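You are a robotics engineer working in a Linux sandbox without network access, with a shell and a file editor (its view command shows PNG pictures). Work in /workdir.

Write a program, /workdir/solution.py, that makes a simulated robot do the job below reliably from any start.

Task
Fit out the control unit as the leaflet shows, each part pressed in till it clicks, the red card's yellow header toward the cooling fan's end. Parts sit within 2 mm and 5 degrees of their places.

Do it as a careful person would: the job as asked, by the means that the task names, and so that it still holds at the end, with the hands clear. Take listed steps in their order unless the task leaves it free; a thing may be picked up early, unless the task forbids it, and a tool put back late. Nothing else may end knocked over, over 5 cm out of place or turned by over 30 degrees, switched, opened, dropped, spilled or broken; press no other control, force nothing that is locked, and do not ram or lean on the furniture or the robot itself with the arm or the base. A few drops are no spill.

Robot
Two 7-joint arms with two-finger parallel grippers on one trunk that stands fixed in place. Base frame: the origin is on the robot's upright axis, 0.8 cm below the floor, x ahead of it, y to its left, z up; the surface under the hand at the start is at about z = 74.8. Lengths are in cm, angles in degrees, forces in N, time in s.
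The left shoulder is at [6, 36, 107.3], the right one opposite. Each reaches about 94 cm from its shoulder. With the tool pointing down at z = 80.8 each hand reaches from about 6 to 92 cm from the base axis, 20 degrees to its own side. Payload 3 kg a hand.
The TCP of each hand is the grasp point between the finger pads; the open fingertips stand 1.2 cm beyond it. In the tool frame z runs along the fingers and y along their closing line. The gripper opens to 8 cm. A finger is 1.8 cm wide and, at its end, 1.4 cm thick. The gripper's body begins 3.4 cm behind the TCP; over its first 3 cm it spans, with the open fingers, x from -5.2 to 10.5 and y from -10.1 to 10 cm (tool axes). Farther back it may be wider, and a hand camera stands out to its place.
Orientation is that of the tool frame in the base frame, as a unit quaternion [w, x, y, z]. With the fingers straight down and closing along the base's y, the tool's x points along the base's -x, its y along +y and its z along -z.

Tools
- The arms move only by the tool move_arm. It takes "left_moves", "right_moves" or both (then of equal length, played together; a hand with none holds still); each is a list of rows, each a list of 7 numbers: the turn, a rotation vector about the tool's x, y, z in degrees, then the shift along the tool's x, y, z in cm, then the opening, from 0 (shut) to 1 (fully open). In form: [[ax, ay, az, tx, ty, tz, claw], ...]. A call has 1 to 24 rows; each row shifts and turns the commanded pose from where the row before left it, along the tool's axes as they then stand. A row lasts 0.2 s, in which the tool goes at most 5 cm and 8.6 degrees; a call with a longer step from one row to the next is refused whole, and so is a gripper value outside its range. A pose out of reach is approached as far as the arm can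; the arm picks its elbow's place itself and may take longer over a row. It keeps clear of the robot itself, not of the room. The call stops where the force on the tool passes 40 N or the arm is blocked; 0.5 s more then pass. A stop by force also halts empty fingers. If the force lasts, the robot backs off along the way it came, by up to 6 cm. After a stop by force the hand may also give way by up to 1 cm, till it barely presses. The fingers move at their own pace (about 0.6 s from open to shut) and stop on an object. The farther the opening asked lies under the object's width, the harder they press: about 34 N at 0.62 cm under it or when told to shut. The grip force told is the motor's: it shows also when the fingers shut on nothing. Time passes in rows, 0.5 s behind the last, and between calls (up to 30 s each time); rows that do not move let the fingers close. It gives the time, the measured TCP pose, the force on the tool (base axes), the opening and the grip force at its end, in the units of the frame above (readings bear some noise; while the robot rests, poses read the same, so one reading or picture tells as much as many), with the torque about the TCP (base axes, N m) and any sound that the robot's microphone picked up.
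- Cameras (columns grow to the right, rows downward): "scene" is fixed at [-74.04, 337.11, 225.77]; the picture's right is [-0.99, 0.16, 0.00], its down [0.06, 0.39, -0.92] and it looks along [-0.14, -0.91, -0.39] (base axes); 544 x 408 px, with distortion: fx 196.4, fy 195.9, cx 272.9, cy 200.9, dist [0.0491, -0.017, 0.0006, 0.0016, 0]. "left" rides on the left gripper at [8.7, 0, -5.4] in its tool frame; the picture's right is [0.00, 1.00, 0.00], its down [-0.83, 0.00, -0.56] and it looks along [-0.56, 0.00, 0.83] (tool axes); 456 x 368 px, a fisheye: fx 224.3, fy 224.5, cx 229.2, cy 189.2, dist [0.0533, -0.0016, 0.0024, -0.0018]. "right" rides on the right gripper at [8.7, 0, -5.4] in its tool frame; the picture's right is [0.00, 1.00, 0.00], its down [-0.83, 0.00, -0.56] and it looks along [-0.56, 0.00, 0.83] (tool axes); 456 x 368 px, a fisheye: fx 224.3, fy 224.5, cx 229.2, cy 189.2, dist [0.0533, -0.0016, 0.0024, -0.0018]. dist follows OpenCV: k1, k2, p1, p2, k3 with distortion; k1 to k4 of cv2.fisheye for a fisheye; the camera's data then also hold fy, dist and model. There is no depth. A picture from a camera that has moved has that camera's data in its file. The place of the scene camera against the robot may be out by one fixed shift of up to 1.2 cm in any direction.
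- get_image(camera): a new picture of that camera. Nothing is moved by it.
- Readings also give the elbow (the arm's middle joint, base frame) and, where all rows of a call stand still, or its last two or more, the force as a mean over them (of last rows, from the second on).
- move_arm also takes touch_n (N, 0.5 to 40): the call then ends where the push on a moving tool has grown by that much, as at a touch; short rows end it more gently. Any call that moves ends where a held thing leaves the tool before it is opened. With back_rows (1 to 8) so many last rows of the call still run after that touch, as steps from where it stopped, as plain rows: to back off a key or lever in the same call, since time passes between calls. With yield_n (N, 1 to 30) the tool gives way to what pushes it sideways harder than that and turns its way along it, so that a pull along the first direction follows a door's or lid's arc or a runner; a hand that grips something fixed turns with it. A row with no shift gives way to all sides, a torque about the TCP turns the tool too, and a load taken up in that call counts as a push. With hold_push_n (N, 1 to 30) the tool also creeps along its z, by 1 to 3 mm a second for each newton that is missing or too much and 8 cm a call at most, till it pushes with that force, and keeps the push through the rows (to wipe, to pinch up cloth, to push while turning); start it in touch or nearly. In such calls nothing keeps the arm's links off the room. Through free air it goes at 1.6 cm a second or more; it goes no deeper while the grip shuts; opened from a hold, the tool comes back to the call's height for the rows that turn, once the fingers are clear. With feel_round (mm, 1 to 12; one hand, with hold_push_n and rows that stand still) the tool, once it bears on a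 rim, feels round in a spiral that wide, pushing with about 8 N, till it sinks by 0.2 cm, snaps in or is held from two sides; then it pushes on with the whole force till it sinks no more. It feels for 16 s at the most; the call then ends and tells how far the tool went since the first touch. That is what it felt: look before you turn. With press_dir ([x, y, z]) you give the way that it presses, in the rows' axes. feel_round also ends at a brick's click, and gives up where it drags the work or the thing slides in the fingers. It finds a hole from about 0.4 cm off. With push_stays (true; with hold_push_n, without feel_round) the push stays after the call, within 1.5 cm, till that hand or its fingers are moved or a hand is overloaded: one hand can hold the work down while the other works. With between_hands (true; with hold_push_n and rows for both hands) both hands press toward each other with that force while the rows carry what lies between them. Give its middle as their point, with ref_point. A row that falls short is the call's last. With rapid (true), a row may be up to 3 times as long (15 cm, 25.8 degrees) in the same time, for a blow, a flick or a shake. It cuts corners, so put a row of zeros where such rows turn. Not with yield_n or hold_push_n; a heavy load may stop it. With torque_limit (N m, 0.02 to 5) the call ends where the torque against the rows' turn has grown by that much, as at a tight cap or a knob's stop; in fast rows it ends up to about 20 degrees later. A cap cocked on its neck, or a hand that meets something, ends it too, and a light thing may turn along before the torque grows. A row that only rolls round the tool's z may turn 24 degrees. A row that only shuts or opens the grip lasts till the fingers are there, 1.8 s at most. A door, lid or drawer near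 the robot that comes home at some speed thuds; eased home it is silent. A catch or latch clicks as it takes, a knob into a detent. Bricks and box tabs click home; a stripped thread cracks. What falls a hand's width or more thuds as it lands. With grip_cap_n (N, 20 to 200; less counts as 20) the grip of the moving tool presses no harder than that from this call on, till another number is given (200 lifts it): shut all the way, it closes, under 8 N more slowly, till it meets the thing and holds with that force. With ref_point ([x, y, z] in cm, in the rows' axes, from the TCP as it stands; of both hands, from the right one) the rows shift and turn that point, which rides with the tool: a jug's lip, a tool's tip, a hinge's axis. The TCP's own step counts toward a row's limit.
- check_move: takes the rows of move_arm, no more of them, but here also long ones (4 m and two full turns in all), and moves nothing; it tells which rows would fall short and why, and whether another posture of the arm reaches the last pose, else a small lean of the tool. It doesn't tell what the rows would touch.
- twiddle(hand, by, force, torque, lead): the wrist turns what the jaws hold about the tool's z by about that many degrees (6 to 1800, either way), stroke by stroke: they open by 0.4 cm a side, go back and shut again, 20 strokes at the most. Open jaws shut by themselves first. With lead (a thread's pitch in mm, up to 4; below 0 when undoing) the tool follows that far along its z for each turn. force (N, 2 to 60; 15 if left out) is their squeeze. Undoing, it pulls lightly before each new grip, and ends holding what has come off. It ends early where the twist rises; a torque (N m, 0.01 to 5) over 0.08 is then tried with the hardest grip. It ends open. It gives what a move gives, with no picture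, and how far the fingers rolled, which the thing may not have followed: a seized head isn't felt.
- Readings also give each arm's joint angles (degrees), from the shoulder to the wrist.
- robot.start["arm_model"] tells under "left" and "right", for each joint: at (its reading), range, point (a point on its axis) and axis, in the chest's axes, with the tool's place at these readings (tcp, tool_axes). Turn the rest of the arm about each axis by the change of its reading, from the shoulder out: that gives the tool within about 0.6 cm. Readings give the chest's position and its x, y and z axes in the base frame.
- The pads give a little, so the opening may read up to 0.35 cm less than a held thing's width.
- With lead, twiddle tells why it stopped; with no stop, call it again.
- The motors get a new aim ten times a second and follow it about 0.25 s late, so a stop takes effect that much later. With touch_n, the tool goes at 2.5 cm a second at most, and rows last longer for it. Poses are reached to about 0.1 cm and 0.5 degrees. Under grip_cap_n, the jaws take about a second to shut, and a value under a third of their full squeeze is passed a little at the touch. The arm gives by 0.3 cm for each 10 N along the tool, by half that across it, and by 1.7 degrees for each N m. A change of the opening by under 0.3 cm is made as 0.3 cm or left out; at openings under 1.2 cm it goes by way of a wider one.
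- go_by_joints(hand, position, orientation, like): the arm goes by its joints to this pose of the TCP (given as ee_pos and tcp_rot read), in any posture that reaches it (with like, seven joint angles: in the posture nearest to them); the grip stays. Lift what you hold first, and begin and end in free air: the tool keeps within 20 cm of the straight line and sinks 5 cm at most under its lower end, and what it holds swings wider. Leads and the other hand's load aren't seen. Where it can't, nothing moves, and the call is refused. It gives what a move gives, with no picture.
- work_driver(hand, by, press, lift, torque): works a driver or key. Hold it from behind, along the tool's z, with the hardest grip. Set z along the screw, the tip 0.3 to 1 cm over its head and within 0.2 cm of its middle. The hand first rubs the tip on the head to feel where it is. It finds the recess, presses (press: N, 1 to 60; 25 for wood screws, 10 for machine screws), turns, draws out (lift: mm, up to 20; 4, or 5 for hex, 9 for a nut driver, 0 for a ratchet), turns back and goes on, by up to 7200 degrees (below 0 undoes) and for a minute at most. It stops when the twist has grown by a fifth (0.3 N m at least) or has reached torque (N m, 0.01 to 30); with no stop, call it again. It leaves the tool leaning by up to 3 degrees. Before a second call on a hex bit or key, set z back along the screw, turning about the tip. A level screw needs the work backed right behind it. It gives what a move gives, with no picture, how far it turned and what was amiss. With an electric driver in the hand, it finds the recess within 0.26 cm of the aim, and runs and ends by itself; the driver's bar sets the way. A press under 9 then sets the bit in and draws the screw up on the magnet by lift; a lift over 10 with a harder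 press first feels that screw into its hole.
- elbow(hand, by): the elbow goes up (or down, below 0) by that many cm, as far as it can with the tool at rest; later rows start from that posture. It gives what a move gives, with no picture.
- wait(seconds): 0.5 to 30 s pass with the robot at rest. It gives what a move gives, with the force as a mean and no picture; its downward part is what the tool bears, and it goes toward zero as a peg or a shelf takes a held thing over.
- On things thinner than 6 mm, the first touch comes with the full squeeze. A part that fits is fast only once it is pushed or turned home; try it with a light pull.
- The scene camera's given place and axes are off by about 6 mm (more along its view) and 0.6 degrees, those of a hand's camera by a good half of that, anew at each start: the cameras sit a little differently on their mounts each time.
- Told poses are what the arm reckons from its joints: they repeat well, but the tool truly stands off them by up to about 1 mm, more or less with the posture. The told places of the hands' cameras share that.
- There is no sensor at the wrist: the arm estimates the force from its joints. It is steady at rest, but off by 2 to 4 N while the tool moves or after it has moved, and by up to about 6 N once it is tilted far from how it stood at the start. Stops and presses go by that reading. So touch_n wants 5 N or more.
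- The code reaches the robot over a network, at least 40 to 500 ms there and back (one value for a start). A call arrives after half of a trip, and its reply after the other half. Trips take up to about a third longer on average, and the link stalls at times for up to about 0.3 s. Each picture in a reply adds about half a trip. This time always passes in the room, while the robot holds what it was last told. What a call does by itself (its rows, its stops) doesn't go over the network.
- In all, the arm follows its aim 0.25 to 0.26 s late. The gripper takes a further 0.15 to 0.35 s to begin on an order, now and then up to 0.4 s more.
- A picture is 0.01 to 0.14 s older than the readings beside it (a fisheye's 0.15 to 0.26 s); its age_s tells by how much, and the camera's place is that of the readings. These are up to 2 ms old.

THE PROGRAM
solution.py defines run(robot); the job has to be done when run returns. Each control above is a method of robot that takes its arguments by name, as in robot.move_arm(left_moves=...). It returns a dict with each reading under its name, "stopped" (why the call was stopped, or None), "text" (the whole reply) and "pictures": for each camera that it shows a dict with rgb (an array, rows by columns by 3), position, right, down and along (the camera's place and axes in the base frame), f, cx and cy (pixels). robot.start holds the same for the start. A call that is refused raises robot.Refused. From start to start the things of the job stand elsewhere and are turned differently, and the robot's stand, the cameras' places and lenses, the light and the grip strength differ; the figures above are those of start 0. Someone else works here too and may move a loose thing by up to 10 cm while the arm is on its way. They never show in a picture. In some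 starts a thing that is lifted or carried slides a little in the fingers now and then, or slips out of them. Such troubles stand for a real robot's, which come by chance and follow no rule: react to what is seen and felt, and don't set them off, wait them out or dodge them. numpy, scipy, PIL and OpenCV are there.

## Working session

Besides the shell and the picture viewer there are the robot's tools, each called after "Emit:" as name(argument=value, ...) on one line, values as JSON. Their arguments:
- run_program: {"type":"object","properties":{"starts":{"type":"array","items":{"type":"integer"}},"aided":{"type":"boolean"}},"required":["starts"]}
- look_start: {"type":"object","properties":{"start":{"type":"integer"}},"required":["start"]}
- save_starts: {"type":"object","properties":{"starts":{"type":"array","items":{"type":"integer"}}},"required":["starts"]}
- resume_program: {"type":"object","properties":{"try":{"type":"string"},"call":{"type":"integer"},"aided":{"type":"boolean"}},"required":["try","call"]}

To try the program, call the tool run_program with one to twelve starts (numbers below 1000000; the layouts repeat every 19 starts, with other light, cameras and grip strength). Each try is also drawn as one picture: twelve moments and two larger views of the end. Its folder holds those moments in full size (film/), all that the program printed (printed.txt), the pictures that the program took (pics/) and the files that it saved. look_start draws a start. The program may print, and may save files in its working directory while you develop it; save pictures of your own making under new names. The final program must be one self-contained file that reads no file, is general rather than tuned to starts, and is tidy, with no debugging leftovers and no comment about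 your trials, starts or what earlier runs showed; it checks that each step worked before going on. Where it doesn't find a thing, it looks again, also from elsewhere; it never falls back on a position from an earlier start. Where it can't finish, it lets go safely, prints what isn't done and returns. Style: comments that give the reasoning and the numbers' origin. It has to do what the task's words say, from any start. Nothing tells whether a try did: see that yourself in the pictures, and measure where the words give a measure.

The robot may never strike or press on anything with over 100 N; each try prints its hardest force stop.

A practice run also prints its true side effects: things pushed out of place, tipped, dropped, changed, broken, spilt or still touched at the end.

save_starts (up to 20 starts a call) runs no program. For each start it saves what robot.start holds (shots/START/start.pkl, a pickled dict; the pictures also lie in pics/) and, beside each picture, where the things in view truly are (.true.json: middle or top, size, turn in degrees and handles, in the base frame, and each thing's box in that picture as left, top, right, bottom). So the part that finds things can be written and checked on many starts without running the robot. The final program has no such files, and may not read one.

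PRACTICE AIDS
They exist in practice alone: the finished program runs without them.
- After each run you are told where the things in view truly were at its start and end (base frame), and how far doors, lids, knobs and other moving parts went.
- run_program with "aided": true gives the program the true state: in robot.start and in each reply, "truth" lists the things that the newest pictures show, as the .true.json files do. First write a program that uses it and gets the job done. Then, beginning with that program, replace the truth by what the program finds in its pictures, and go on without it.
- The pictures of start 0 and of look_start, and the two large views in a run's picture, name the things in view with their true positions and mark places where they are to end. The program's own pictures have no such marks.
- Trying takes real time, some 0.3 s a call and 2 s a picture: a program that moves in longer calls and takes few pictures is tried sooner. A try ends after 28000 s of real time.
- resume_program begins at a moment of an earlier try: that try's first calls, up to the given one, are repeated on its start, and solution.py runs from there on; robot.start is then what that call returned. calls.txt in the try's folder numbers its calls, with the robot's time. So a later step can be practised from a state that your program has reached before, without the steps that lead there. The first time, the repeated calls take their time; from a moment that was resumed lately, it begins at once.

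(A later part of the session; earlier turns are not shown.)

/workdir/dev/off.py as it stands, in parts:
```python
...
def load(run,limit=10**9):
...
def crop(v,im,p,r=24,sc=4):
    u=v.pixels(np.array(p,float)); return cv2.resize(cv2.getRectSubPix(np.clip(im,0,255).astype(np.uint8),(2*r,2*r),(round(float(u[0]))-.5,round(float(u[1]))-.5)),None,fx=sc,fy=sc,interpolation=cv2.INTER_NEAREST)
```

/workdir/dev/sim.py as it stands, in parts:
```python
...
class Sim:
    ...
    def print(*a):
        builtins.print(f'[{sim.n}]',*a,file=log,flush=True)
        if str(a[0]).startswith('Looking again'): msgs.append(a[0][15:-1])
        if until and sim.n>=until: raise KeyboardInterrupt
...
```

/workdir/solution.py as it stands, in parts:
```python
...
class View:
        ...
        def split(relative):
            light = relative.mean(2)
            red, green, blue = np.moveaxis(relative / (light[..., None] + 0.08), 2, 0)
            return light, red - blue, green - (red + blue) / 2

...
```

View /tmp/cards.png

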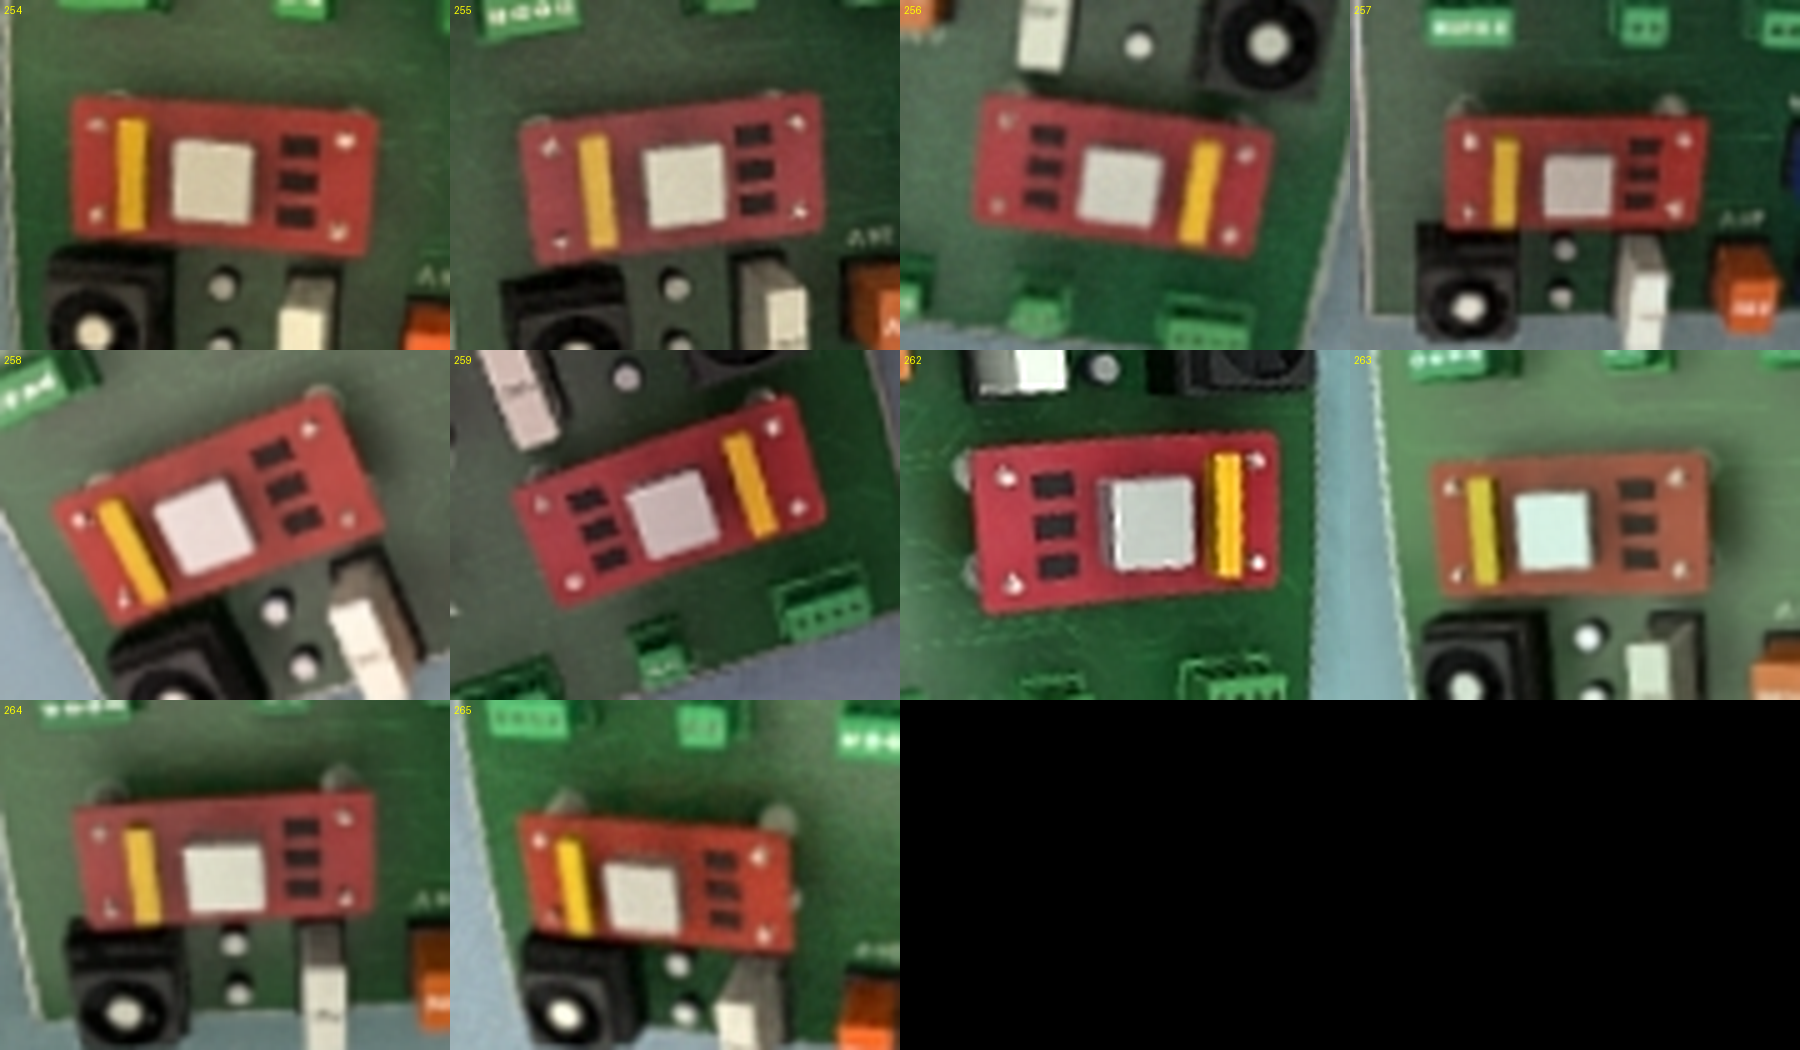

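Emit:
run_program(starts=[266,267,268,269,270,271,272,273,274,275,279,280], aided=false)

```text
start 266: the program ran to its end; ended at 1593 s after 697 calls; force stops 0; side effects: none; picture: runs/059_start266/film.png
truly, at the start (base frame, cm): control chassis middle [64.1, 9.9, 77.0], turned 80.0 degrees; plug-in relay middle [62.1, 43.5, 75.9], turned 145.0 degrees; plug-in relay middle [43.0, 30.1, 75.9], turned -9.0 degrees; plug-in relay middle [78.6, 33.2, 75.9], turned 25.0 degrees; cartridge fuse middle [58.2, 33.9, 75.4], turned -115.0 degrees; cartridge fuse middle [62.2, 56.1, 75.4], turned 70.0 degrees; cartridge fuse middle [45.7, 20.0, 75.4], turned 153.0 degrees; three-way terminal block middle [67.8, 33.2, 75.6], turned 45.0 degrees; five-way terminal block middle [46.3, 42.1, 75.6], turned -135.0 degrees; two-way terminal block middle [69.1, 39.7, 75.6], turned -149.0 degrees; four-way terminal block middle [73.9, 46.5, 75.6], turned -107.0 degrees; encoder module middle [69.1, -32.8, 75.6], turned 10.0 degrees; cooling fan middle [46.3, -20.8, 75.6], turned 120.0 degrees; board pillar middle [48.2, 48.2, 75.4], turned 45.0 degrees; board pillar middle [65.2, -16.9, 75.4], turned -135.0 degrees; board pillar middle [73.8, -12.8, 75.4], turned -83.0 degrees
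truly, at the end (base frame, cm): control chassis middle [64.1, 9.9, 77.0], turned 80.0 degrees; plug-in relay middle [57.0, 7.8, 78.7], turned 81.0 degrees; plug-in relay middle [56.2, 3.1, 78.7], turned 80.0 degrees; plug-in relay middle [55.4, -1.7, 78.7], turned 81.0 degrees; cartridge fuse middle [61.9, -3.3, 78.1], turned -100.0 degrees; cartridge fuse middle [62.5, 0.4, 78.1], turned -99.0 degrees; cartridge fuse middle [63.1, 4.1, 78.1], turned -100.0 degrees; three-way terminal block middle [69.3, -2.9, 78.0], turned 80.0 degrees; five-way terminal block middle [70.6, 4.5, 78.0], turned -100.0 degrees; two-way terminal block middle [71.8, 11.9, 78.0], turned -100.0 degrees; four-way terminal block middle [73.1, 19.3, 78.0], turned 80.0 degrees; encoder module middle [57.9, 13.1, 78.9], turned -100.0 degrees; cooling fan middle [59.5, 21.6, 79.5], turned -100.0 degrees; board pillar middle [66.3, 10.6, 78.2], turned -39.0 degrees; board pillar middle [64.3, 20.8, 78.2], turned 171.0 degrees; board pillar middle [67.9, 20.1, 78.2], turned -41.0 degrees
The orange relay is in.
The blue relay is in.
The orange relay is in.
The encoder module is in.
The cooling fan is in.
The yellow fuse is in.
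The red fuse is in.
The blue fuse is in.
The board pillar is in.
The board pillar is in.
The board pillar is in.
The board pillar is in.
The logic card is in.
The 3-way terminal block is in.
The 5-way terminal block is in.
The 2-way terminal block is in.
The 4-way terminal block is in.
All parts are fitted.

start 267: the program ran to its end; ended at 1564 s after 732 calls; force stops 0; side effects: none; picture: runs/059_start267/film.png
truly, at the start (base frame, cm): control chassis middle [74.8, -6.0, 75.6], turned -97.0 degrees; plug-in relay middle [80.0, 26.6, 74.5], turned 36.0 degrees; plug-in relay middle [49.4, -2.1, 74.5], turned 76.0 degrees; plug-in relay middle [85.7, 14.1, 74.5], turned -137.0 degrees; cartridge fuse middle [64.9, 23.3, 74.0], turned 0.0 degrees; cartridge fuse middle [62.1, 15.3, 74.0], turned 153.0 degrees; cartridge fuse middle [60.6, 8.5, 74.0], turned -93.0 degrees; three-way terminal block middle [56.2, -2.7, 74.1], turned 148.0 degrees; five-way terminal block middle [55.9, -21.6, 74.1], turned 24.0 degrees; two-way terminal block middle [54.9, 2.3, 74.1], turned 54.0 degrees; four-way terminal block middle [57.9, -11.8, 74.1], turned 108.0 degrees; encoder module middle [43.3, -37.9, 74.1], turned -105.0 degrees; cooling fan middle [86.9, -30.1, 74.2], turned -53.0 degrees; board pillar middle [68.4, -27.6, 74.0], turned 58.0 degrees; board pillar middle [63.5, -49.0, 74.0], turned 32.0 degrees; board pillar middle [47.4, 3.8, 74.0], turned 55.0 degrees
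truly, at the end (base frame, cm): control chassis middle [74.8, -6.0, 75.6], turned -97.0 degrees; plug-in relay middle [83.0, 6.1, 77.2], turned 84.0 degrees; plug-in relay middle [82.4, 1.2, 77.2], turned -96.0 degrees; plug-in relay middle [81.9, -3.6, 77.2], turned -96.0 degrees; cartridge fuse middle [76.4, 7.4, 76.7], turned 84.0 degrees; cartridge fuse middle [75.9, 3.6, 76.7], turned 83.0 degrees; cartridge fuse middle [75.5, -0.1, 76.7], turned -96.0 degrees; three-way terminal block middle [68.9, 6.6, 76.6], turned -97.0 degrees; five-way terminal block middle [68.0, -0.9, 76.6], turned -97.0 degrees; two-way terminal block middle [67.2, -8.4, 76.6], turned -96.0 degrees; four-way terminal block middle [66.3, -15.9, 76.6], turned -97.0 degrees; encoder module middle [81.3, -9.0, 77.5], turned -96.0 degrees; cooling fan middle [80.0, -17.5, 78.1], turned -97.0 degrees; board pillar middle [71.5, -16.5, 76.8], turned -36.0 degrees; board pillar middle [72.7, -6.9, 76.8], turned -36.0 degrees; board pillar middle [75.2, -17.0, 76.8], turned -7.0 degrees
The orange relay is in.
The blue relay is in.
Looking again: the orange relay is no longer where it was.
The orange relay is in.
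The encoder module is in.
The cooling fan is in.
The yellow fuse is in.
The red fuse is in.
The blue fuse is in.
The board pillar is in.
The board pillar is in.
The board pillar is in.
The board pillar is in.
The logic card is in.
The 3-way terminal block is in.
The 5-way terminal block is in.
The 2-way terminal block is in.
The 4-way terminal block is in.
All parts are fitted.

start 268: the program ran to its end; ended at 1895 s after 828 calls; force stops 0; side effects: none; picture: runs/059_start268/film.png
truly, at the start (base frame, cm): control chassis middle [51.4, 10.9, 75.9], turned 85.0 degrees; plug-in relay middle [62.0, 39.1, 74.9], turned -40.0 degrees; plug-in relay middle [45.1, 46.3, 74.9], turned 150.0 degrees; plug-in relay middle [49.7, 37.9, 74.9], turned -78.0 degrees; cartridge fuse middle [68.0, 21.8, 74.5], turned -86.0 degrees; cartridge fuse middle [61.4, 55.9, 74.5], turned 65.0 degrees; cartridge fuse middle [53.7, 32.0, 74.5], turned 119.0 degrees; three-way terminal block middle [50.8, 58.3, 74.6], turned 76.0 degrees; five-way terminal block middle [35.4, 1.5, 74.6], turned 173.0 degrees; two-way terminal block middle [64.7, 25.5, 74.6], turned 104.0 degrees; four-way terminal block middle [41.0, 39.6, 74.6], turned -18.0 degrees; encoder module middle [52.8, -27.3, 74.6], turned 157.0 degrees; cooling fan middle [37.2, -12.7, 74.7], turned -120.0 degrees; board pillar middle [59.8, 31.3, 74.5], turned -97.0 degrees; board pillar middle [34.5, 22.8, 74.5], turned -155.0 degrees; board pillar middle [36.1, 7.7, 74.5], turned 91.0 degrees
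truly, at the end (base frame, cm): control chassis middle [51.3, 10.9, 75.9], turned 85.0 degrees; cartridge fuse middle [50.3, -1.1, 76.9], turned 85.0 degrees; cartridge fuse middle [50.6, 2.3, 76.9], turned 85.0 degrees; cartridge fuse middle [50.9, 5.6, 76.9], turned 85.0 degrees; three-way terminal block middle [57.0, -0.2, 76.8], turned 85.0 degrees; five-way terminal block middle [57.5, 6.5, 76.8], turned 85.0 degrees; two-way terminal block middle [58.1, 13.2, 76.8], turned 85.0 degrees; four-way terminal block middle [58.7, 19.9, 76.8], turned -95.0 degrees; cooling fan middle [46.4, 20.9, 78.2], turned 175.0 degrees; board pillar middle [50.7, 20.6, 77.0], turned -4.0 degrees; board pillar middle [50.0, 12.0, 77.0], turned -5.0 degrees; board pillar middle [54.0, 20.3, 77.0], turned -46.0 degrees; logic card middle [52.0, 16.1, 78.5], turned 85.0 degrees; ear plug tub middle [41.8, -89.1, 76.5], turned -87.0 degrees; lens cleaner bottle middle [50.0, -92.6, 77.5], turned -87.0 degrees
The orange relay is in.
The blue relay is in.
The orange relay is in.
The encoder module is in.
The cooling fan is in.
The yellow fuse is in.
The red fuse is in.
The blue fuse is in.
The board pillar is in.
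The board pillar is in.
The board pillar is in.
The board pillar is in.
The logic card is in.
The 3-way terminal block is in.
The 5-way terminal block is in.
The 2-way terminal block is in.
The 4-way terminal block is in.
All parts are fitted.

start 269: the program ran to its end; ended at 2037 s after 753 calls; force stops 0; side effects: none; picture: runs/059_start269/film.png
truly, at the start (base frame, cm): control chassis middle [61.8, 11.8, 75.2], turned -88.0 degrees; plug-in relay middle [64.8, 42.8, 74.2], turned 145.0 degrees; plug-in relay middle [50.3, 43.7, 74.2], turned 62.0 degrees; plug-in relay middle [45.2, 29.4, 74.2], turned -127.0 degrees; cartridge fuse middle [68.9, 32.4, 73.7], turned -76.0 degrees; cartridge fuse middle [63.6, 52.7, 73.7], turned 91.0 degrees; cartridge fuse middle [57.9, 32.8, 73.7], turned -169.0 degrees; three-way terminal block middle [46.1, 35.4, 73.9], turned -27.0 degrees; five-way terminal block middle [74.3, 32.6, 73.9], turned 58.0 degrees; two-way terminal block middle [41.6, 6.6, 73.9], turned -69.0 degrees; four-way terminal block middle [71.2, 56.6, 73.9], turned -22.0 degrees; encoder module middle [74.5, -13.3, 73.9], turned -67.0 degrees; cooling fan middle [88.2, -17.1, 73.9], turned -130.0 degrees; board pillar middle [43.0, 11.1, 73.8], turned -28.0 degrees; board pillar middle [66.1, -10.4, 73.8], turned 175.0 degrees; board pillar middle [76.5, -1.9, 73.8], turned 128.0 degrees
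truly, at the end (base frame, cm): control chassis middle [61.8, 11.8, 75.2], turned -88.0 degrees; plug-in relay middle [67.5, 24.0, 76.7], turned -89.0 degrees; plug-in relay middle [67.7, 19.5, 76.7], turned 92.0 degrees; plug-in relay middle [67.8, 15.0, 76.7], turned -88.0 degrees; cartridge fuse middle [61.4, 24.2, 76.2], turned 92.0 degrees; cartridge fuse middle [61.5, 20.8, 76.2], turned 93.0 degrees; cartridge fuse middle [61.6, 17.3, 76.2], turned 93.0 degrees; five-way terminal block middle [54.9, 15.6, 76.1], turned -88.0 degrees; two-way terminal block middle [55.2, 8.6, 76.1], turned -88.0 degrees; four-way terminal block middle [55.4, 1.7, 76.1], turned 92.0 degrees; encoder module middle [68.0, 10.1, 77.0], turned -88.0 degrees; cooling fan middle [68.1, 2.1, 77.5], turned -88.0 degrees; board pillar middle [60.3, 1.8, 76.3], turned 152.0 degrees; board pillar middle [60.0, 10.8, 76.3], turned 167.0 degrees; board pillar middle [63.7, 2.0, 76.3], turned -179.0 degrees; logic card middle [61.8, 6.4, 77.9], turned -88.0 degrees
The orange relay is in.
Looking for it: the blue relay slipped out of the fingers.
The blue relay is in.
The orange relay is in.
The encoder module is in.
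The cooling fan is in.
The yellow fuse is in.
The red fuse is in.
The blue fuse is in.
The board pillar is in.
The board pillar is in.
The board pillar is in.
The board pillar is in.
The logic card is in.
The 3-way terminal block is in.
The 5-way terminal block is in.
The 2-way terminal block is in.
The 4-way terminal block is in.
All parts are fitted.

start 270: the program ran to its end; ended at 2160 s after 856 calls; force stops 1, the hardest at 40 N; side effects: none; picture: runs/059_start270/film.png
truly, at the start (base frame, cm): control chassis middle [71.2, 11.9, 76.9], turned -78.0 degrees; plug-in relay middle [61.8, 43.3, 75.8], turned -113.0 degrees; plug-in relay middle [65.5, 30.7, 75.8], turned 180.0 degrees; plug-in relay middle [53.4, 37.3, 75.8], turned 147.0 degrees; cartridge fuse middle [44.6, 23.6, 75.3], turned 148.0 degrees; cartridge fuse middle [62.7, 51.8, 75.3], turned -64.0 degrees; cartridge fuse middle [53.8, 58.1, 75.3], turned -130.0 degrees; three-way terminal block middle [75.0, 39.5, 75.5], turned 155.0 degrees; five-way terminal block middle [50.0, 30.2, 75.5], turned 44.0 degrees; two-way terminal block middle [58.5, 31.4, 75.5], turned -56.0 degrees; four-way terminal block middle [46.8, 42.9, 75.5], turned 160.0 degrees; encoder module middle [91.0, -14.7, 75.5], turned 16.0 degrees; cooling fan middle [51.4, -10.6, 75.5], turned 158.0 degrees; board pillar middle [52.9, 11.6, 75.3], turned -43.0 degrees; board pillar middle [57.0, -26.9, 75.3], turned 93.0 degrees; board pillar middle [67.9, -22.5, 75.3], turned -141.0 degrees
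truly, at the end (base frame, cm): control chassis middle [71.1, 11.9, 76.9], turned -78.0 degrees; plug-in relay middle [74.9, 25.9, 78.6], turned 102.0 degrees; plug-in relay middle [75.9, 21.2, 78.6], turned 102.0 degrees; plug-in relay middle [76.9, 16.5, 78.6], turned -78.0 degrees; cartridge fuse middle [68.3, 25.0, 78.0], turned 102.0 degrees; cartridge fuse middle [69.1, 21.4, 78.0], turned 103.0 degrees; cartridge fuse middle [69.9, 17.7, 78.1], turned 103.0 degrees; three-way terminal block middle [61.5, 21.9, 77.9], turned -78.0 degrees; five-way terminal block middle [63.1, 14.6, 77.9], turned -78.0 degrees; two-way terminal block middle [64.7, 7.2, 77.9], turned 102.0 degrees; four-way terminal block middle [66.3, -0.2, 77.9], turned -78.0 degrees; encoder module middle [78.1, 11.2, 78.8], turned -78.0 degrees; cooling fan middle [79.7, 2.7, 79.4], turned 102.0 degrees; board pillar middle [75.0, 1.7, 78.1], turned -168.0 degrees; board pillar middle [72.9, 11.2, 78.1], turned -168.0 degrees; board pillar middle [69.4, 10.4, 78.1], turned -17.0 degrees
The orange relay is in.
Looking again: the fingers missed the blue relay.
The blue relay is in.
The orange relay is in.
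The encoder module is in.
The cooling fan is in.
The yellow fuse is in.
The red fuse is in.
The blue fuse is in.
The board pillar is in.
The board pillar is in.
The board pillar is in.
The board pillar is in.
The logic card is in.
The 3-way terminal block is in.
The 5-way terminal block is in.
The 2-way terminal block is in.
The 4-way terminal block is in.
All parts are fitted.

start 271: the program ran to its end; ended at 1722 s after 728 calls; force stops 0; side effects: none; picture: runs/059_start271/film.png
truly, at the start (base frame, cm): control chassis middle [60.7, 3.1, 76.6], turned -104.0 degrees; plug-in relay middle [48.3, 11.5, 75.6], turned -74.0 degrees; plug-in relay middle [57.9, 42.4, 75.6], turned 162.0 degrees; plug-in relay middle [71.0, 35.2, 75.6], turned -119.0 degrees; cartridge fuse middle [75.1, 22.2, 75.2], turned 50.0 degrees; cartridge fuse middle [81.0, 34.9, 75.2], turned 19.0 degrees; cartridge fuse middle [56.2, 27.4, 75.2], turned 53.0 degrees; three-way terminal block middle [63.2, 28.3, 75.3], turned -127.0 degrees; five-way terminal block middle [77.4, 10.5, 75.3], turned -121.0 degrees; two-way terminal block middle [81.1, 26.1, 75.3], turned 170.0 degrees; four-way terminal block middle [42.7, 3.1, 75.3], turned -164.0 degrees; encoder module middle [70.7, -38.4, 75.3], turned -130.0 degrees; cooling fan middle [43.1, -26.1, 75.4], turned 179.0 degrees; board pillar middle [72.9, -11.3, 75.2], turned -162.0 degrees; board pillar middle [51.4, 29.2, 75.2], turned 15.0 degrees; board pillar middle [67.6, -17.5, 75.2], turned -144.0 degrees
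truly, at the end (base frame, cm): control chassis middle [60.7, 3.1, 76.6], turned -104.0 degrees; plug-in relay middle [67.3, 4.4, 78.1], turned 76.0 degrees; plug-in relay middle [68.4, 8.6, 78.1], turned 76.0 degrees; plug-in relay middle [69.5, 12.9, 78.1], turned 76.0 degrees; cartridge fuse middle [63.8, 14.9, 77.6], turned 75.0 degrees; cartridge fuse middle [62.9, 11.6, 77.6], turned 76.0 degrees; cartridge fuse middle [62.1, 8.3, 77.6], turned 76.0 degrees; three-way terminal block middle [57.0, 15.1, 77.5], turned 76.0 degrees; five-way terminal block middle [55.3, 8.5, 77.5], turned -104.0 degrees; two-way terminal block middle [53.6, 1.9, 77.5], turned -105.0 degrees; four-way terminal block middle [51.9, -4.7, 77.5], turned 75.0 degrees; encoder module middle [66.1, -0.3, 78.3], turned -105.0 degrees; cooling fan middle [64.0, -7.8, 78.9], turned 166.0 degrees; board pillar middle [58.7, 2.6, 77.7], turned 129.0 degrees; board pillar middle [59.7, -6.7, 77.7], turned 159.0 degrees; board pillar middle [56.5, -5.9, 77.7], turned 146.0 degrees
The orange relay is in.
The blue relay is in.
The orange relay is in.
The encoder module is in.
The cooling fan is in.
The yellow fuse is in.
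The red fuse is in.
The blue fuse is in.
The board pillar is in.
The board pillar is in.
The board pillar is in.
The board pillar is in.
The logic card is in.
The 3-way terminal block is in.
The 5-way terminal block is in.
The 2-way terminal block is in.
The 4-way terminal block is in.
All parts are fitted.

start 272: the program ran to its end; ended at 1967 s after 793 calls; force stops 0; side effects: none; picture: runs/059_start272/film.png
truly, at the start (base frame, cm): control chassis middle [58.3, 1.8, 75.7], turned -99.0 degrees; plug-in relay middle [62.6, 39.7, 74.7], turned 114.0 degrees; plug-in relay middle [65.8, 24.8, 74.7], turned -99.0 degrees; plug-in relay middle [72.3, 20.1, 74.7], turned -97.0 degrees; cartridge fuse middle [78.6, 34.8, 74.2], turned -166.0 degrees; cartridge fuse middle [59.1, 28.4, 74.2], turned 81.0 degrees; cartridge fuse middle [40.3, 16.3, 74.2], turned 21.0 degrees; three-way terminal block middle [66.5, 32.0, 74.4], turned 14.0 degrees; five-way terminal block middle [42.2, -15.2, 74.4], turned -82.0 degrees; two-way terminal block middle [45.5, 38.1, 74.4], turned 139.0 degrees; four-way terminal block middle [50.1, 25.5, 74.4], turned 127.0 degrees; encoder module middle [60.3, -18.5, 74.4], turned -138.0 degrees; cooling fan middle [55.7, -32.0, 74.4], turned -165.0 degrees; board pillar middle [48.9, -17.2, 74.2], turned 61.0 degrees; board pillar middle [36.9, -26.8, 74.2], turned 78.0 degrees; board pillar middle [45.4, 16.0, 74.2], turned -123.0 degrees
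truly, at the end (base frame, cm): control chassis middle [58.3, 1.8, 75.7], turned -99.0 degrees; plug-in relay middle [66.6, 13.1, 77.3], turned 81.0 degrees; plug-in relay middle [65.8, 8.5, 77.3], turned 81.0 degrees; plug-in relay middle [65.1, 4.0, 77.4], turned 82.0 degrees; cartridge fuse middle [60.3, 14.6, 76.9], turned 82.0 degrees; cartridge fuse middle [59.7, 11.1, 76.8], turned 82.0 degrees; cartridge fuse middle [59.2, 7.5, 76.8], turned -99.0 degrees; three-way terminal block middle [53.1, 14.2, 76.7], turned 81.0 degrees; five-way terminal block middle [52.0, 7.0, 76.7], turned -99.0 degrees; two-way terminal block middle [50.9, -0.2, 76.7], turned 81.0 degrees; four-way terminal block middle [49.8, -7.3, 76.7], turned -99.0 degrees; encoder module middle [64.4, -1.1, 77.6], turned 81.0 degrees; cooling fan middle [62.9, -9.3, 78.2], turned -9.0 degrees; board pillar middle [56.2, 1.1, 76.9], turned 141.0 degrees; board pillar middle [58.3, -8.6, 76.9], turned 171.0 degrees; board pillar middle [54.8, -8.1, 76.9], turned 119.0 degrees
The orange relay is in.
The blue relay is in.
The orange relay is in.
Looking for it: the encoder module slipped out of the fingers.
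The encoder module is in.
The cooling fan is in.
The yellow fuse is in.
The red fuse is in.
The blue fuse is in.
The board pillar is in.
The board pillar is in.
The board pillar is in.
The board pillar is in.
The logic card is in.
Looking for it: the 3-way terminal block slipped out of the fingers.
The 3-way terminal block is in.
The 5-way terminal block is in.
Looking for it: the 2-way terminal block slipped out of the fingers.
The 2-way terminal block is in.
The 4-way terminal block is in.
All parts are fitted.

start 273: the program ran to its end; ended at 1785 s after 715 calls; force stops 0; side effects: none; picture: runs/059_start273/film.png
truly, at the start (base frame, cm): control chassis middle [56.1, -1.8, 75.2], turned -96.0 degrees; plug-in relay middle [53.8, 26.1, 74.2], turned -174.0 degrees; plug-in relay middle [50.8, 42.0, 74.2], turned -39.0 degrees; plug-in relay middle [55.6, 32.5, 74.2], turned 29.0 degrees; cartridge fuse middle [73.6, 20.2, 73.7], turned -118.0 degrees; cartridge fuse middle [72.1, 43.8, 73.7], turned 5.0 degrees; cartridge fuse middle [41.5, 27.0, 73.7], turned 75.0 degrees; three-way terminal block middle [62.8, 38.6, 73.9], turned -153.0 degrees; five-way terminal block middle [39.7, -11.2, 73.9], turned 35.0 degrees; two-way terminal block middle [65.0, 21.0, 73.9], turned 15.0 degrees; four-way terminal block middle [32.7, -9.0, 73.9], turned -96.0 degrees; encoder module middle [64.5, -31.7, 73.9], turned 63.0 degrees; cooling fan middle [71.6, -24.8, 73.9], turned -102.0 degrees; board pillar middle [45.7, 15.7, 73.8], turned 95.0 degrees; board pillar middle [47.9, 20.5, 73.8], turned 170.0 degrees; board pillar middle [53.6, -38.3, 73.8], turned 148.0 degrees
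truly, at the end (base frame, cm): control chassis middle [56.1, -1.9, 75.2], turned -96.0 degrees; plug-in relay middle [63.5, 9.4, 76.8], turned 84.0 degrees; plug-in relay middle [63.1, 4.9, 76.8], turned 84.0 degrees; plug-in relay middle [62.6, 0.4, 76.8], turned 84.0 degrees; cartridge fuse middle [57.4, 10.6, 76.2], turned 84.0 degrees; cartridge fuse middle [57.1, 7.1, 76.3], turned 84.0 degrees; cartridge fuse middle [56.7, 3.6, 76.2], turned -97.0 degrees; three-way terminal block middle [50.5, 9.8, 76.2], turned 84.0 degrees; five-way terminal block middle [49.7, 2.9, 76.2], turned -96.0 degrees; two-way terminal block middle [49.0, -4.1, 76.2], turned -96.0 degrees; four-way terminal block middle [48.2, -11.1, 76.2], turned 84.0 degrees; encoder module middle [62.1, -4.5, 77.0], turned -96.0 degrees; cooling fan middle [61.0, -12.5, 77.6], turned 84.0 degrees; board pillar middle [53.1, -11.6, 76.3], turned -89.0 degrees; board pillar middle [56.5, -12.0, 76.3], turned -6.0 degrees; logic card middle [55.3, -7.3, 78.0], turned -96.0 degrees
The orange relay is in.
The blue relay is in.
The orange relay is in.
The encoder module is in.
The cooling fan is in.
The yellow fuse is in.
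The red fuse is in.
The blue fuse is in.
The board pillar is in.
The board pillar is in.
The board pillar is in.
Looking again: the fingers missed the board pillar.
The board pillar is in.
The logic card is in.
The 3-way terminal block is in.
The 5-way terminal block is in.
The 2-way terminal block is in.
The 4-way terminal block is in.
All parts are fitted.

start 274: the program ran to its end; ended at 1691 s after 725 calls; force stops 0; side effects: none; picture: runs/059_start274/film.png
truly, at the start (base frame, cm): control chassis middle [53.7, 18.0, 76.3], turned -80.0 degrees; plug-in relay middle [45.9, 41.2, 75.4], turned -150.0 degrees; plug-in relay middle [42.4, 47.9, 75.4], turned -44.0 degrees; plug-in relay middle [37.2, 37.3, 75.4], turned -68.0 degrees; cartridge fuse middle [71.3, 48.5, 74.9], turned -32.0 degrees; cartridge fuse middle [53.2, 52.2, 74.9], turned 31.0 degrees; cartridge fuse middle [65.9, 58.1, 74.9], turned -4.0 degrees; three-way terminal block middle [38.9, 15.6, 75.1], turned -47.0 degrees; five-way terminal block middle [33.0, 30.0, 75.1], turned 75.0 degrees; two-way terminal block middle [55.1, 37.9, 75.1], turned 72.0 degrees; four-way terminal block middle [43.9, 55.1, 75.1], turned 57.0 degrees; encoder module middle [62.0, -22.0, 75.1], turned 81.0 degrees; cooling fan middle [69.3, 11.7, 75.1], turned 131.0 degrees; board pillar middle [42.1, -1.9, 74.9], turned 60.0 degrees; board pillar middle [35.4, 1.4, 74.9], turned 2.0 degrees; board pillar middle [46.4, -12.5, 74.9], turned -123.0 degrees
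truly, at the end (base frame, cm): control chassis middle [53.7, 18.0, 76.3], turned -80.0 degrees; cartridge fuse middle [51.5, 30.1, 77.4], turned 100.0 degrees; cartridge fuse middle [52.1, 26.7, 77.4], turned 100.0 degrees; cartridge fuse middle [52.8, 23.3, 77.4], turned 100.0 degrees; three-way terminal block middle [45.2, 27.5, 77.3], turned 100.0 degrees; five-way terminal block middle [46.4, 20.7, 77.3], turned -80.0 degrees; two-way terminal block middle [47.6, 13.9, 77.3], turned -80.0 degrees; four-way terminal block middle [48.9, 7.2, 77.3], turned -80.0 degrees; encoder module middle [60.0, 17.2, 78.1], turned -80.0 degrees; cooling fan middle [61.2, 9.4, 78.7], turned -80.0 degrees; board pillar middle [55.3, 17.3, 77.4], turned -169.0 degrees; board pillar middle [56.9, 8.6, 77.4], turned -169.0 degrees; board pillar middle [52.0, 16.7, 77.4], turned -21.0 degrees; board pillar middle [53.6, 8.0, 77.4], turned 160.0 degrees; logic card middle [54.5, 12.6, 79.1], turned -80.0 degrees; ear plug tub middle [51.7, -86.6, 76.9], turned -82.0 degrees
Looking again: the fingers missed the orange relay.
The orange relay is in.
The blue relay is in.
The orange relay is in.
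The encoder module is in.
The cooling fan is in.
The yellow fuse is in.
The red fuse is in.
The blue fuse is in.
The board pillar is in.
The board pillar is in.
The board pillar is in.
The board pillar is in.
The logic card is in.
The 3-way terminal block is in.
The 5-way terminal block is in.
The 2-way terminal block is in.
The 4-way terminal block is in.
All parts are fitted.

start 275: the program ran to its end; ended at 1886 s after 852 calls; force stops 5, the hardest at 43 N; side effects: none; picture: runs/059_start275/film.png
truly, at the start (base frame, cm): control chassis middle [59.7, -4.3, 76.9], turned 81.0 degrees; plug-in relay middle [82.1, 23.4, 76.0], turned 144.0 degrees; plug-in relay middle [73.1, 34.6, 76.0], turned 3.0 degrees; plug-in relay middle [74.9, 14.9, 76.0], turned 167.0 degrees; cartridge fuse middle [41.9, 17.7, 75.6], turned 137.0 degrees; cartridge fuse middle [39.4, 12.7, 75.6], turned -68.0 degrees; cartridge fuse middle [67.0, 18.6, 75.6], turned 32.0 degrees; three-way terminal block middle [47.4, -0.9, 75.7], turned -170.0 degrees; five-way terminal block middle [38.9, -5.6, 75.7], turned -164.0 degrees; two-way terminal block middle [58.4, 30.8, 75.7], turned 78.0 degrees; four-way terminal block middle [61.5, 20.4, 75.7], turned 101.0 degrees; encoder module middle [43.1, -21.8, 75.7], turned -2.0 degrees; cooling fan middle [33.1, -27.5, 75.7], turned -100.0 degrees; board pillar middle [37.4, -16.5, 75.6], turned -3.0 degrees; board pillar middle [48.9, -24.8, 75.6], turned 91.0 degrees; board pillar middle [69.3, -42.1, 75.6], turned -63.0 degrees
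truly, at the end (base frame, cm): control chassis middle [59.1, -4.3, 76.9], turned 80.0 degrees; plug-in relay middle [52.8, -6.1, 78.4], turned 80.0 degrees; plug-in relay middle [52.1, -10.3, 78.4], turned 80.0 degrees; plug-in relay middle [51.5, -14.5, 78.5], turned 80.0 degrees; cartridge fuse middle [57.1, -15.9, 77.9], turned 81.0 degrees; cartridge fuse middle [57.6, -12.6, 77.9], turned -101.0 degrees; cartridge fuse middle [58.2, -9.4, 77.9], turned 81.0 degrees; three-way terminal block middle [63.6, -15.6, 77.8], turned 80.0 degrees; five-way terminal block middle [64.7, -9.1, 77.8], turned -100.0 degrees; two-way terminal block middle [65.9, -2.6, 77.8], turned 80.0 degrees; four-way terminal block middle [67.0, 3.9, 77.8], turned 80.0 degrees; encoder module middle [53.7, -1.4, 78.6], turned 81.0 degrees; cooling fan middle [55.1, 5.9, 79.1], turned -100.0 degrees; board pillar middle [61.0, -3.7, 78.0], turned -41.0 degrees; board pillar middle [62.4, 4.7, 78.0], turned -175.0 degrees; board pillar middle [57.8, -3.1, 78.0], turned -10.0 degrees
The orange relay is in.
The blue relay is in.
The orange relay is in.
The encoder module is in.
The cooling fan is in.
The yellow fuse is in.
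The red fuse is in.
The blue fuse is in.
The board pillar is in.
Looking again: the board pillar did not click in.
The board pillar is in.
The board pillar is in.
The board pillar is in.
The logic card is in.
The 3-way terminal block is in.
The 5-way terminal block is in.
The 2-way terminal block is in.
The 4-way terminal block is in.
All parts are fitted.

start 279: the program ran to its end; ended at 1739 s after 762 calls; force stops 0; side effects: none; picture: runs/059_start279/film.png
truly, at the start (base frame, cm): control chassis middle [54.7, 12.8, 76.5], turned -78.0 degrees; plug-in relay middle [40.2, 34.0, 75.5], turned -112.0 degrees; plug-in relay middle [37.6, 26.9, 75.5], turned -16.0 degrees; plug-in relay middle [69.0, 21.8, 75.5], turned 170.0 degrees; cartridge fuse middle [52.8, 43.7, 75.0], turned -43.0 degrees; cartridge fuse middle [53.6, 32.4, 75.0], turned -161.0 degrees; cartridge fuse middle [31.0, 20.7, 75.0], turned -58.0 degrees; three-way terminal block middle [64.9, 33.8, 75.1], turned -113.0 degrees; five-way terminal block middle [41.6, -1.4, 75.1], turned 19.0 degrees; two-way terminal block middle [42.7, 9.7, 75.1], turned -47.0 degrees; four-way terminal block middle [57.6, 37.0, 75.1], turned 81.0 degrees; encoder module middle [54.3, -6.4, 75.1], turned -118.0 degrees; cooling fan middle [62.3, -23.8, 75.2], turned 142.0 degrees; board pillar middle [49.1, -13.3, 75.0], turned -54.0 degrees; board pillar middle [32.0, 15.5, 75.0], turned 152.0 degrees; board pillar middle [34.7, 6.3, 75.0], turned -11.0 degrees
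truly, at the end (base frame, cm): control chassis middle [54.6, 12.8, 76.5], turned -78.0 degrees; plug-in relay middle [60.3, 17.2, 78.1], turned -78.0 degrees; plug-in relay middle [59.2, 21.7, 78.2], turned -77.0 degrees; plug-in relay middle [58.3, 26.2, 78.2], turned 102.0 degrees; cartridge fuse middle [51.9, 25.5, 77.6], turned 102.0 degrees; cartridge fuse middle [52.7, 21.9, 77.6], turned 103.0 degrees; cartridge fuse middle [53.4, 18.3, 77.6], turned -78.0 degrees; three-way terminal block middle [45.3, 22.5, 77.5], turned -77.0 degrees; five-way terminal block middle [46.8, 15.3, 77.5], turned -78.0 degrees; two-way terminal block middle [48.4, 8.2, 77.5], turned -77.0 degrees; four-way terminal block middle [49.9, 1.1, 77.5], turned -78.0 degrees; encoder module middle [61.4, 12.1, 78.4], turned 103.0 degrees; cooling fan middle [62.9, 3.9, 79.0], turned -168.0 degrees; board pillar middle [52.9, 11.3, 77.7], turned 162.0 degrees; board pillar middle [58.3, 2.9, 77.7], turned -163.0 degrees; board pillar middle [56.4, 12.1, 77.7], turned -168.0 degrees
The orange relay is in.
The blue relay is in.
The orange relay is in.
The encoder module is in.
The cooling fan is in.
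The yellow fuse is in.
The red fuse is in.
The blue fuse is in.
The board pillar is in.
The board pillar is in.
The board pillar is in.
The board pillar is in.
The logic card is in.
The 3-way terminal block is in.
The 5-way terminal block is in.
The 2-way terminal block is in.
The 4-way terminal block is in.
All parts are fitted.

start 280: the program ran to its end; ended at 1575 s after 724 calls; force stops 0; side effects: none; picture: runs/059_start280/film.png
truly, at the start (base frame, cm): control chassis middle [48.4, 21.7, 76.8], turned -89.0 degrees; plug-in relay middle [47.9, 43.2, 75.8], turned -59.0 degrees; plug-in relay middle [55.9, 47.8, 75.8], turned 69.0 degrees; plug-in relay middle [54.1, 57.5, 75.8], turned -37.0 degrees; cartridge fuse middle [69.4, 21.5, 75.4], turned 106.0 degrees; cartridge fuse middle [38.6, 55.1, 75.4], turned -97.0 degrees; cartridge fuse middle [39.7, 43.2, 75.4], turned 116.0 degrees; three-way terminal block middle [63.0, 24.6, 75.6], turned 86.0 degrees; five-way terminal block middle [32.5, 40.2, 75.6], turned 93.0 degrees; two-way terminal block middle [65.5, 38.2, 75.6], turned 138.0 degrees; four-way terminal block middle [48.4, -0.3, 75.6], turned -26.0 degrees; encoder module middle [65.0, -8.0, 75.6], turned -33.0 degrees; cooling fan middle [77.5, 6.4, 75.6], turned -37.0 degrees; board pillar middle [70.7, 1.1, 75.4], turned 134.0 degrees; board pillar middle [34.5, -4.0, 75.4], turned 17.0 degrees; board pillar middle [65.2, -2.3, 75.4], turned -174.0 degrees
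truly, at the end (base frame, cm): control chassis middle [48.4, 21.7, 76.8], turned -89.0 degrees; two-way terminal block middle [41.7, 18.7, 77.8], turned -89.0 degrees; four-way terminal block middle [41.7, 11.8, 77.8], turned 91.0 degrees; cooling fan middle [54.4, 11.9, 79.2], turned 91.0 degrees; board pillar middle [46.6, 11.8, 77.9], turned 150.0 degrees; board pillar middle [49.9, 11.8, 77.9], turned 178.0 degrees; logic card middle [48.2, 16.3, 79.6], turned -90.0 degrees; ear plug tub middle [47.1, -84.0, 77.4], turned -85.0 degrees; leaflet middle [82.6, 41.4, 88.2], turned -85.0 degrees; lens cleaner bottle middle [55.4, -87.3, 78.4], turned -85.0 degrees; barrier cream bottle middle [47.8, -92.0, 79.4], turned -85.0 degrees; pocket torch middle [56.1, -95.3, 78.8], turned -85.0 degrees
The orange relay is in.
The blue relay is in.
The orange relay is in.
Looking again: the encoder module is no longer where it was.
The encoder module is in.
The cooling fan is in.
The yellow fuse is in.
The red fuse is in.
The blue fuse is in.
The board pillar is in.
The board pillar is in.
The board pillar is in.
The board pillar is in.
The logic card is in.
The 3-way terminal block is in.
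The 5-way terminal block is in.
The 2-way terminal block is in.
The 4-way terminal block is in.
All parts are fitted.
```

```bash
cd /workdir && cat > /tmp/m059.py <<'E'
import numpy as np, json, glob, os
D={
266:"C 64.1 9.9 77.0 80;R 57.0 7.8 78.7 81;R 56.2 3.1 78.7 80;R 55.4 -1.7 78.7 81;F 61.9 -3.3 78.1 -100;F 62.5 0.4 78.1 -99;F 63.1 4.1 78.1 -100;3 69.3 -2.9 78.0 80;5 70.6 4.5 78.0 -100;2 71.8 11.9 78.0 -100;4 73.1 19.3 78.0 80;E 57.9 13.1 78.9 -100;N 59.5 21.6 79.5 -100;P 66.3 10.6 78.2 0;P 64.3 20.8 78.2 0;P 67.9 20.1 78.2 0",
267:"C 74.8 -6.0 75.6 -97;R 83.0 6.1 77.2 84;R 82.4 1.2 77.2 -96;R 81.9 -3.6 77.2 -96;F 76.4 7.4 76.7 84;F 75.9 3.6 76.7 83;F 75.5 -0.1 76.7 -96;3 68.9 6.6 76.6 -97;5 68.0 -0.9 76.6 -97;2 67.2 -8.4 76.6 -96;4 66.3 -15.9 76.6 -97;E 81.3 -9.0 77.5 -96;N 80.0 -17.5 78.1 -97;P 71.5 -16.5 76.8 0;P 72.7 -6.9 76.8 0;P 75.2 -17.0 76.8 0",
268:"C 51.3 10.9 75.9 85;F 50.3 -1.1 76.9 85;F 50.6 2.3 76.9 85;F 50.9 5.6 76.9 85;3 57.0 -0.2 76.8 85;5 57.5 6.5 76.8 85;2 58.1 13.2 76.8 85;4 58.7 19.9 76.8 -95;N 46.4 20.9 78.2 175;P 50.7 20.6 77.0 0;P 50.0 12.0 77.0 0;P 54.0 20.3 77.0 0;L 52.0 16.1 78.5 85",
269:"C 61.8 11.8 75.2 -88;R 67.5 24.0 76.7 -89;R 67.7 19.5 76.7 92;R 67.8 15.0 76.7 -88;F 61.4 24.2 76.2 92;F 61.5 20.8 76.2 93;F 61.6 17.3 76.2 93;5 54.9 15.6 76.1 -88;2 55.2 8.6 76.1 -88;4 55.4 1.7 76.1 92;E 68.0 10.1 77.0 -88;N 68.1 2.1 77.5 -88;P 60.3 1.8 76.3 0;P 60.0 10.8 76.3 0;P 63.7 2.0 76.3 0;L 61.8 6.4 77.9 -88",
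270:"C 71.1 11.9 76.9 -78;R 74.9 25.9 78.6 102;R 75.9 21.2 78.6 102;R 76.9 16.5 78.6 -78;F 68.3 25.0 78.0 102;F 69.1 21.4 78.0 103;F 69.9 17.7 78.1 103;3 61.5 21.9 77.9 -78;5 63.1 14.6 77.9 -78;2 64.7 7.2 77.9 102;4 66.3 -0.2 77.9 -78;E 78.1 11.2 78.8 -78;N 79.7 2.7 79.4 102;P 75.0 1.7 78.1 0;P 72.9 11.2 78.1 0;P 69.4 10.4 78.1 0",
271:"C 60.7 3.1 76.6 -104;R 67.3 4.4 78.1 76;R 68.4 8.6 78.1 76;R 69.5 12.9 78.1 76;F 63.8 14.9 77.6 75;F 62.9 11.6 77.6 76;F 62.1 8.3 77.6 76;3 57.0 15.1 77.5 76;5 55.3 8.5 77.5 -104;2 53.6 1.9 77.5 -105;4 51.9 -4.7 77.5 75;E 66.1 -0.3 78.3 -105;N 64.0 -7.8 78.9 166;P 58.7 2.6 77.7 0;P 59.7 -6.7 77.7 0;P 56.5 -5.9 77.7 0",
272:"C 58.3 1.8 75.7 -99;R 66.6 13.1 77.3 81;R 65.8 8.5 77.3 81;R 65.1 4.0 77.4 82;F 60.3 14.6 76.9 82;F 59.7 11.1 76.8 82;F 59.2 7.5 76.8 -99;3 53.1 14.2 76.7 81;5 52.0 7.0 76.7 -99;2 50.9 -0.2 76.7 81;4 49.8 -7.3 76.7 -99;E 64.4 -1.1 77.6 81;N 62.9 -9.3 78.2 -9;P 56.2 1.1 76.9 0;P 58.3 -8.6 76.9 0;P 54.8 -8.1 76.9 0",
273:"C 56.1 -1.9 75.2 -96;R 63.5 9.4 76.8 84;R 63.1 4.9 76.8 84;R 62.6 0.4 76.8 84;F 57.4 10.6 76.2 84;F 57.1 7.1 76.3 84;F 56.7 3.6 76.2 -97;3 50.5 9.8 76.2 84;5 49.7 2.9 76.2 -96;2 49.0 -4.1 76.2 -96;4 48.2 -11.1 76.2 84;E 62.1 -4.5 77.0 -96;N 61.0 -12.5 77.6 84;P 53.1 -11.6 76.3 0;P 56.5 -12.0 76.3 0;L 55.3 -7.3 78.0 -96",
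274:"C 53.7 18.0 76.3 -80;F 51.5 30.1 77.4 100;F 52.1 26.7 77.4 100;F 52.8 23.3 77.4 100;3 45.2 27.5 77.3 100;5 46.4 20.7 77.3 -80;2 47.6 13.9 77.3 -80;4 48.9 7.2 77.3 -80;E 60.0 17.2 78.1 -80;N 61.2 9.4 78.7 -80;P 55.3 17.3 77.4 0;P 56.9 8.6 77.4 0;P 52.0 16.7 77.4 0;P 53.6 8.0 77.4 0;L 54.5 12.6 79.1 -80",
275:"C 59.1 -4.3 76.9 80;R 52.8 -6.1 78.4 80;R 52.1 -10.3 78.4 80;R 51.5 -14.5 78.5 80;F 57.1 -15.9 77.9 81;F 57.6 -12.6 77.9 -101;F 58.2 -9.4 77.9 81;3 63.6 -15.6 77.8 80;5 64.7 -9.1 77.8 -100;2 65.9 -2.6 77.8 80;4 67.0 3.9 77.8 80;E 53.7 -1.4 78.6 81;N 55.1 5.9 79.1 -100;P 61.0 -3.7 78.0 0;P 62.4 4.7 78.0 0;P 57.8 -3.1 78.0 0",
279:"C 54.6 12.8 76.5 -78;R 60.3 17.2 78.1 -78;R 59.2 21.7 78.2 -77;R 58.3 26.2 78.2 102;F 51.9 25.5 77.6 102;F 52.7 21.9 77.6 103;F 53.4 18.3 77.6 -78;3 45.3 22.5 77.5 -77;5 46.8 15.3 77.5 -78;2 48.4 8.2 77.5 -77;4 49.9 1.1 77.5 -78;E 61.4 12.1 78.4 103;N 62.9 3.9 79.0 -168;P 52.9 11.3 77.7 0;P 58.3 2.9 77.7 0;P 56.4 12.1 77.7 0",
280:"C 48.4 21.7 76.8 -89;2 41.7 18.7 77.8 -89;4 41.7 11.8 77.8 91;N 54.4 11.9 79.2 91;P 46.6 11.8 77.9 0;P 49.9 11.8 77.9 0;L 48.2 16.3 79.6 -90"}
S={"R":([(-12,6.2),(-7.5,6.2),(-3,6.2)],2.0,180),"E":([(2,6.2)],2.2,180),"N":([(10,6)],2.8,90),"F":([(-12.5,0),(-9,0),(-5.5,0)],1.5,180),
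"P":([(x,y) for y in(1.5,-1.9) for x in(1,10)],1.53,0),"L":([(5.5,-.2)],3.13,360),"3":([(-11,-6.8)],1.4,180),"5":([(-4,-6.8)],1.4,180),"2":([(3,-6.8)],1.4,180),"4":([(10,-6.8)],1.4,180)}
def chassis(n):
    for f in glob.glob(f"shots/{n%19}/pics/*.true.json"):
        for t in json.load(open(f))["things"]:
            if "chassis" in t["name"]: return t
for n,l in D.items():
    rows=[r.split() for r in l.split(";")]; c=list(map(float,rows[0][1:])); t=chassis(n); s=t["size"][0]/30; out=[]
    for r in rows[1:]:
        x,y,z,a=map(float,r[1:]); seats,h,per=S[r[0]]
        p=(complex(x,y)-complex(*c[:2]))*np.exp(-1j*np.radians(c[3]))
        out.append((10*min(abs(p-s*complex(*q)) for q in seats),10*(z-(c[2]-t["size"][2]/2+s*(1.6+h))),(a-c[3]+per/2)%per-per/2 if per else 0))
    m=np.abs(out).max(0); print(n,f"scale {s:.3f} {len(out)} listed; worst across {m[0]:.1f} mm, height {m[1]:.1f} mm, turn {m[2]:.0f}")
from PIL import Image, ImageDraw
M=Image.new("RGB",(456*4,368*3))
for i,d in enumerate(sorted(glob.glob("runs/059_start*"))):
    p=sorted(glob.glob(d+"/pics/*.png"),key=lambda p:int(os.path.basename(p).split("_")[0]))[-1]
    im=Image.open(p).convert("RGB"); ImageDraw.Draw(im).text((4,4),d[-3:],fill="yellow"); M.paste(im,(456*(i%4),368*(i//4)))
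M.save("/tmp/end059.png")
M=Image.new("RGB",(496*4,400*3))
for i,d in enumerate(sorted(glob.glob("runs/059_start*"))):
    im=Image.open(d+"/film.png").convert("RGB").crop((712,600,1208,1000)); ImageDraw.Draw(im).text((4,4),d[-3:],fill="white"); M.paste(im,(496*(i%4),400*(i//4)))
M.save("/tmp/film059.png")
E
python3 /tmp/m059.py; cat runs/046_start*/printed.txt runs/059_start*/printed.txt | grep -v ' is in\.' | sed -E 's/the [a-z0-9 -]+ (slipped|did not|is no longer)/X \1/; s/missed the .*/missed X/' | sort | uniq -c; grep -l slipped runs/046_start*/printed.txt runs/059_start*/printed.txt | wc -l; md5sum solution.py; grep -nE "open\(|truth|pickle|imwrite|\.save\(" solution.py
```

```text
266 scale 1.073 15 listed; worst across 1.3 mm, height 0.4 mm, turn 1
267 scale 1.080 15 listed; worst across 1.4 mm, height 0.9 mm, turn 1
268 scale 0.960 12 listed; worst across 1.2 mm, height 0.5 mm, turn 0
269 scale 0.993 15 listed; worst across 1.0 mm, height 0.8 mm, turn 1
270 scale 1.077 15 listed; worst across 1.3 mm, height 0.6 mm, turn 1
271 scale 0.973 15 listed; worst across 1.6 mm, height 0.5 mm, turn 1
272 scale 1.033 15 listed; worst across 1.7 mm, height 1.0 mm, turn 1
273 scale 1.003 15 listed; worst across 1.0 mm, height 1.0 mm, turn 1
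274 scale 0.983 14 listed; worst across 0.9 mm, height 1.5 mm, turn 0
275 scale 0.940 15 listed; worst across 1.4 mm, height 1.7 mm, turn 1
279 scale 1.040 15 listed; worst across 1.5 mm, height 1.1 mm, turn 1
280 scale 0.990 6 listed; worst across 1.8 mm, height 1.7 mm, turn 1
     24 All parts are fitted.
      1 Looking again: X did not click in.
      2 Looking again: X is no longer where it was.
      9 Looking again: the fingers missed X
      1 Looking again: the right hand fell short.
     22 Looking for it: X slipped out of the fingers.
6
201518f0986d4dbb818112264186209e  solution.py
```

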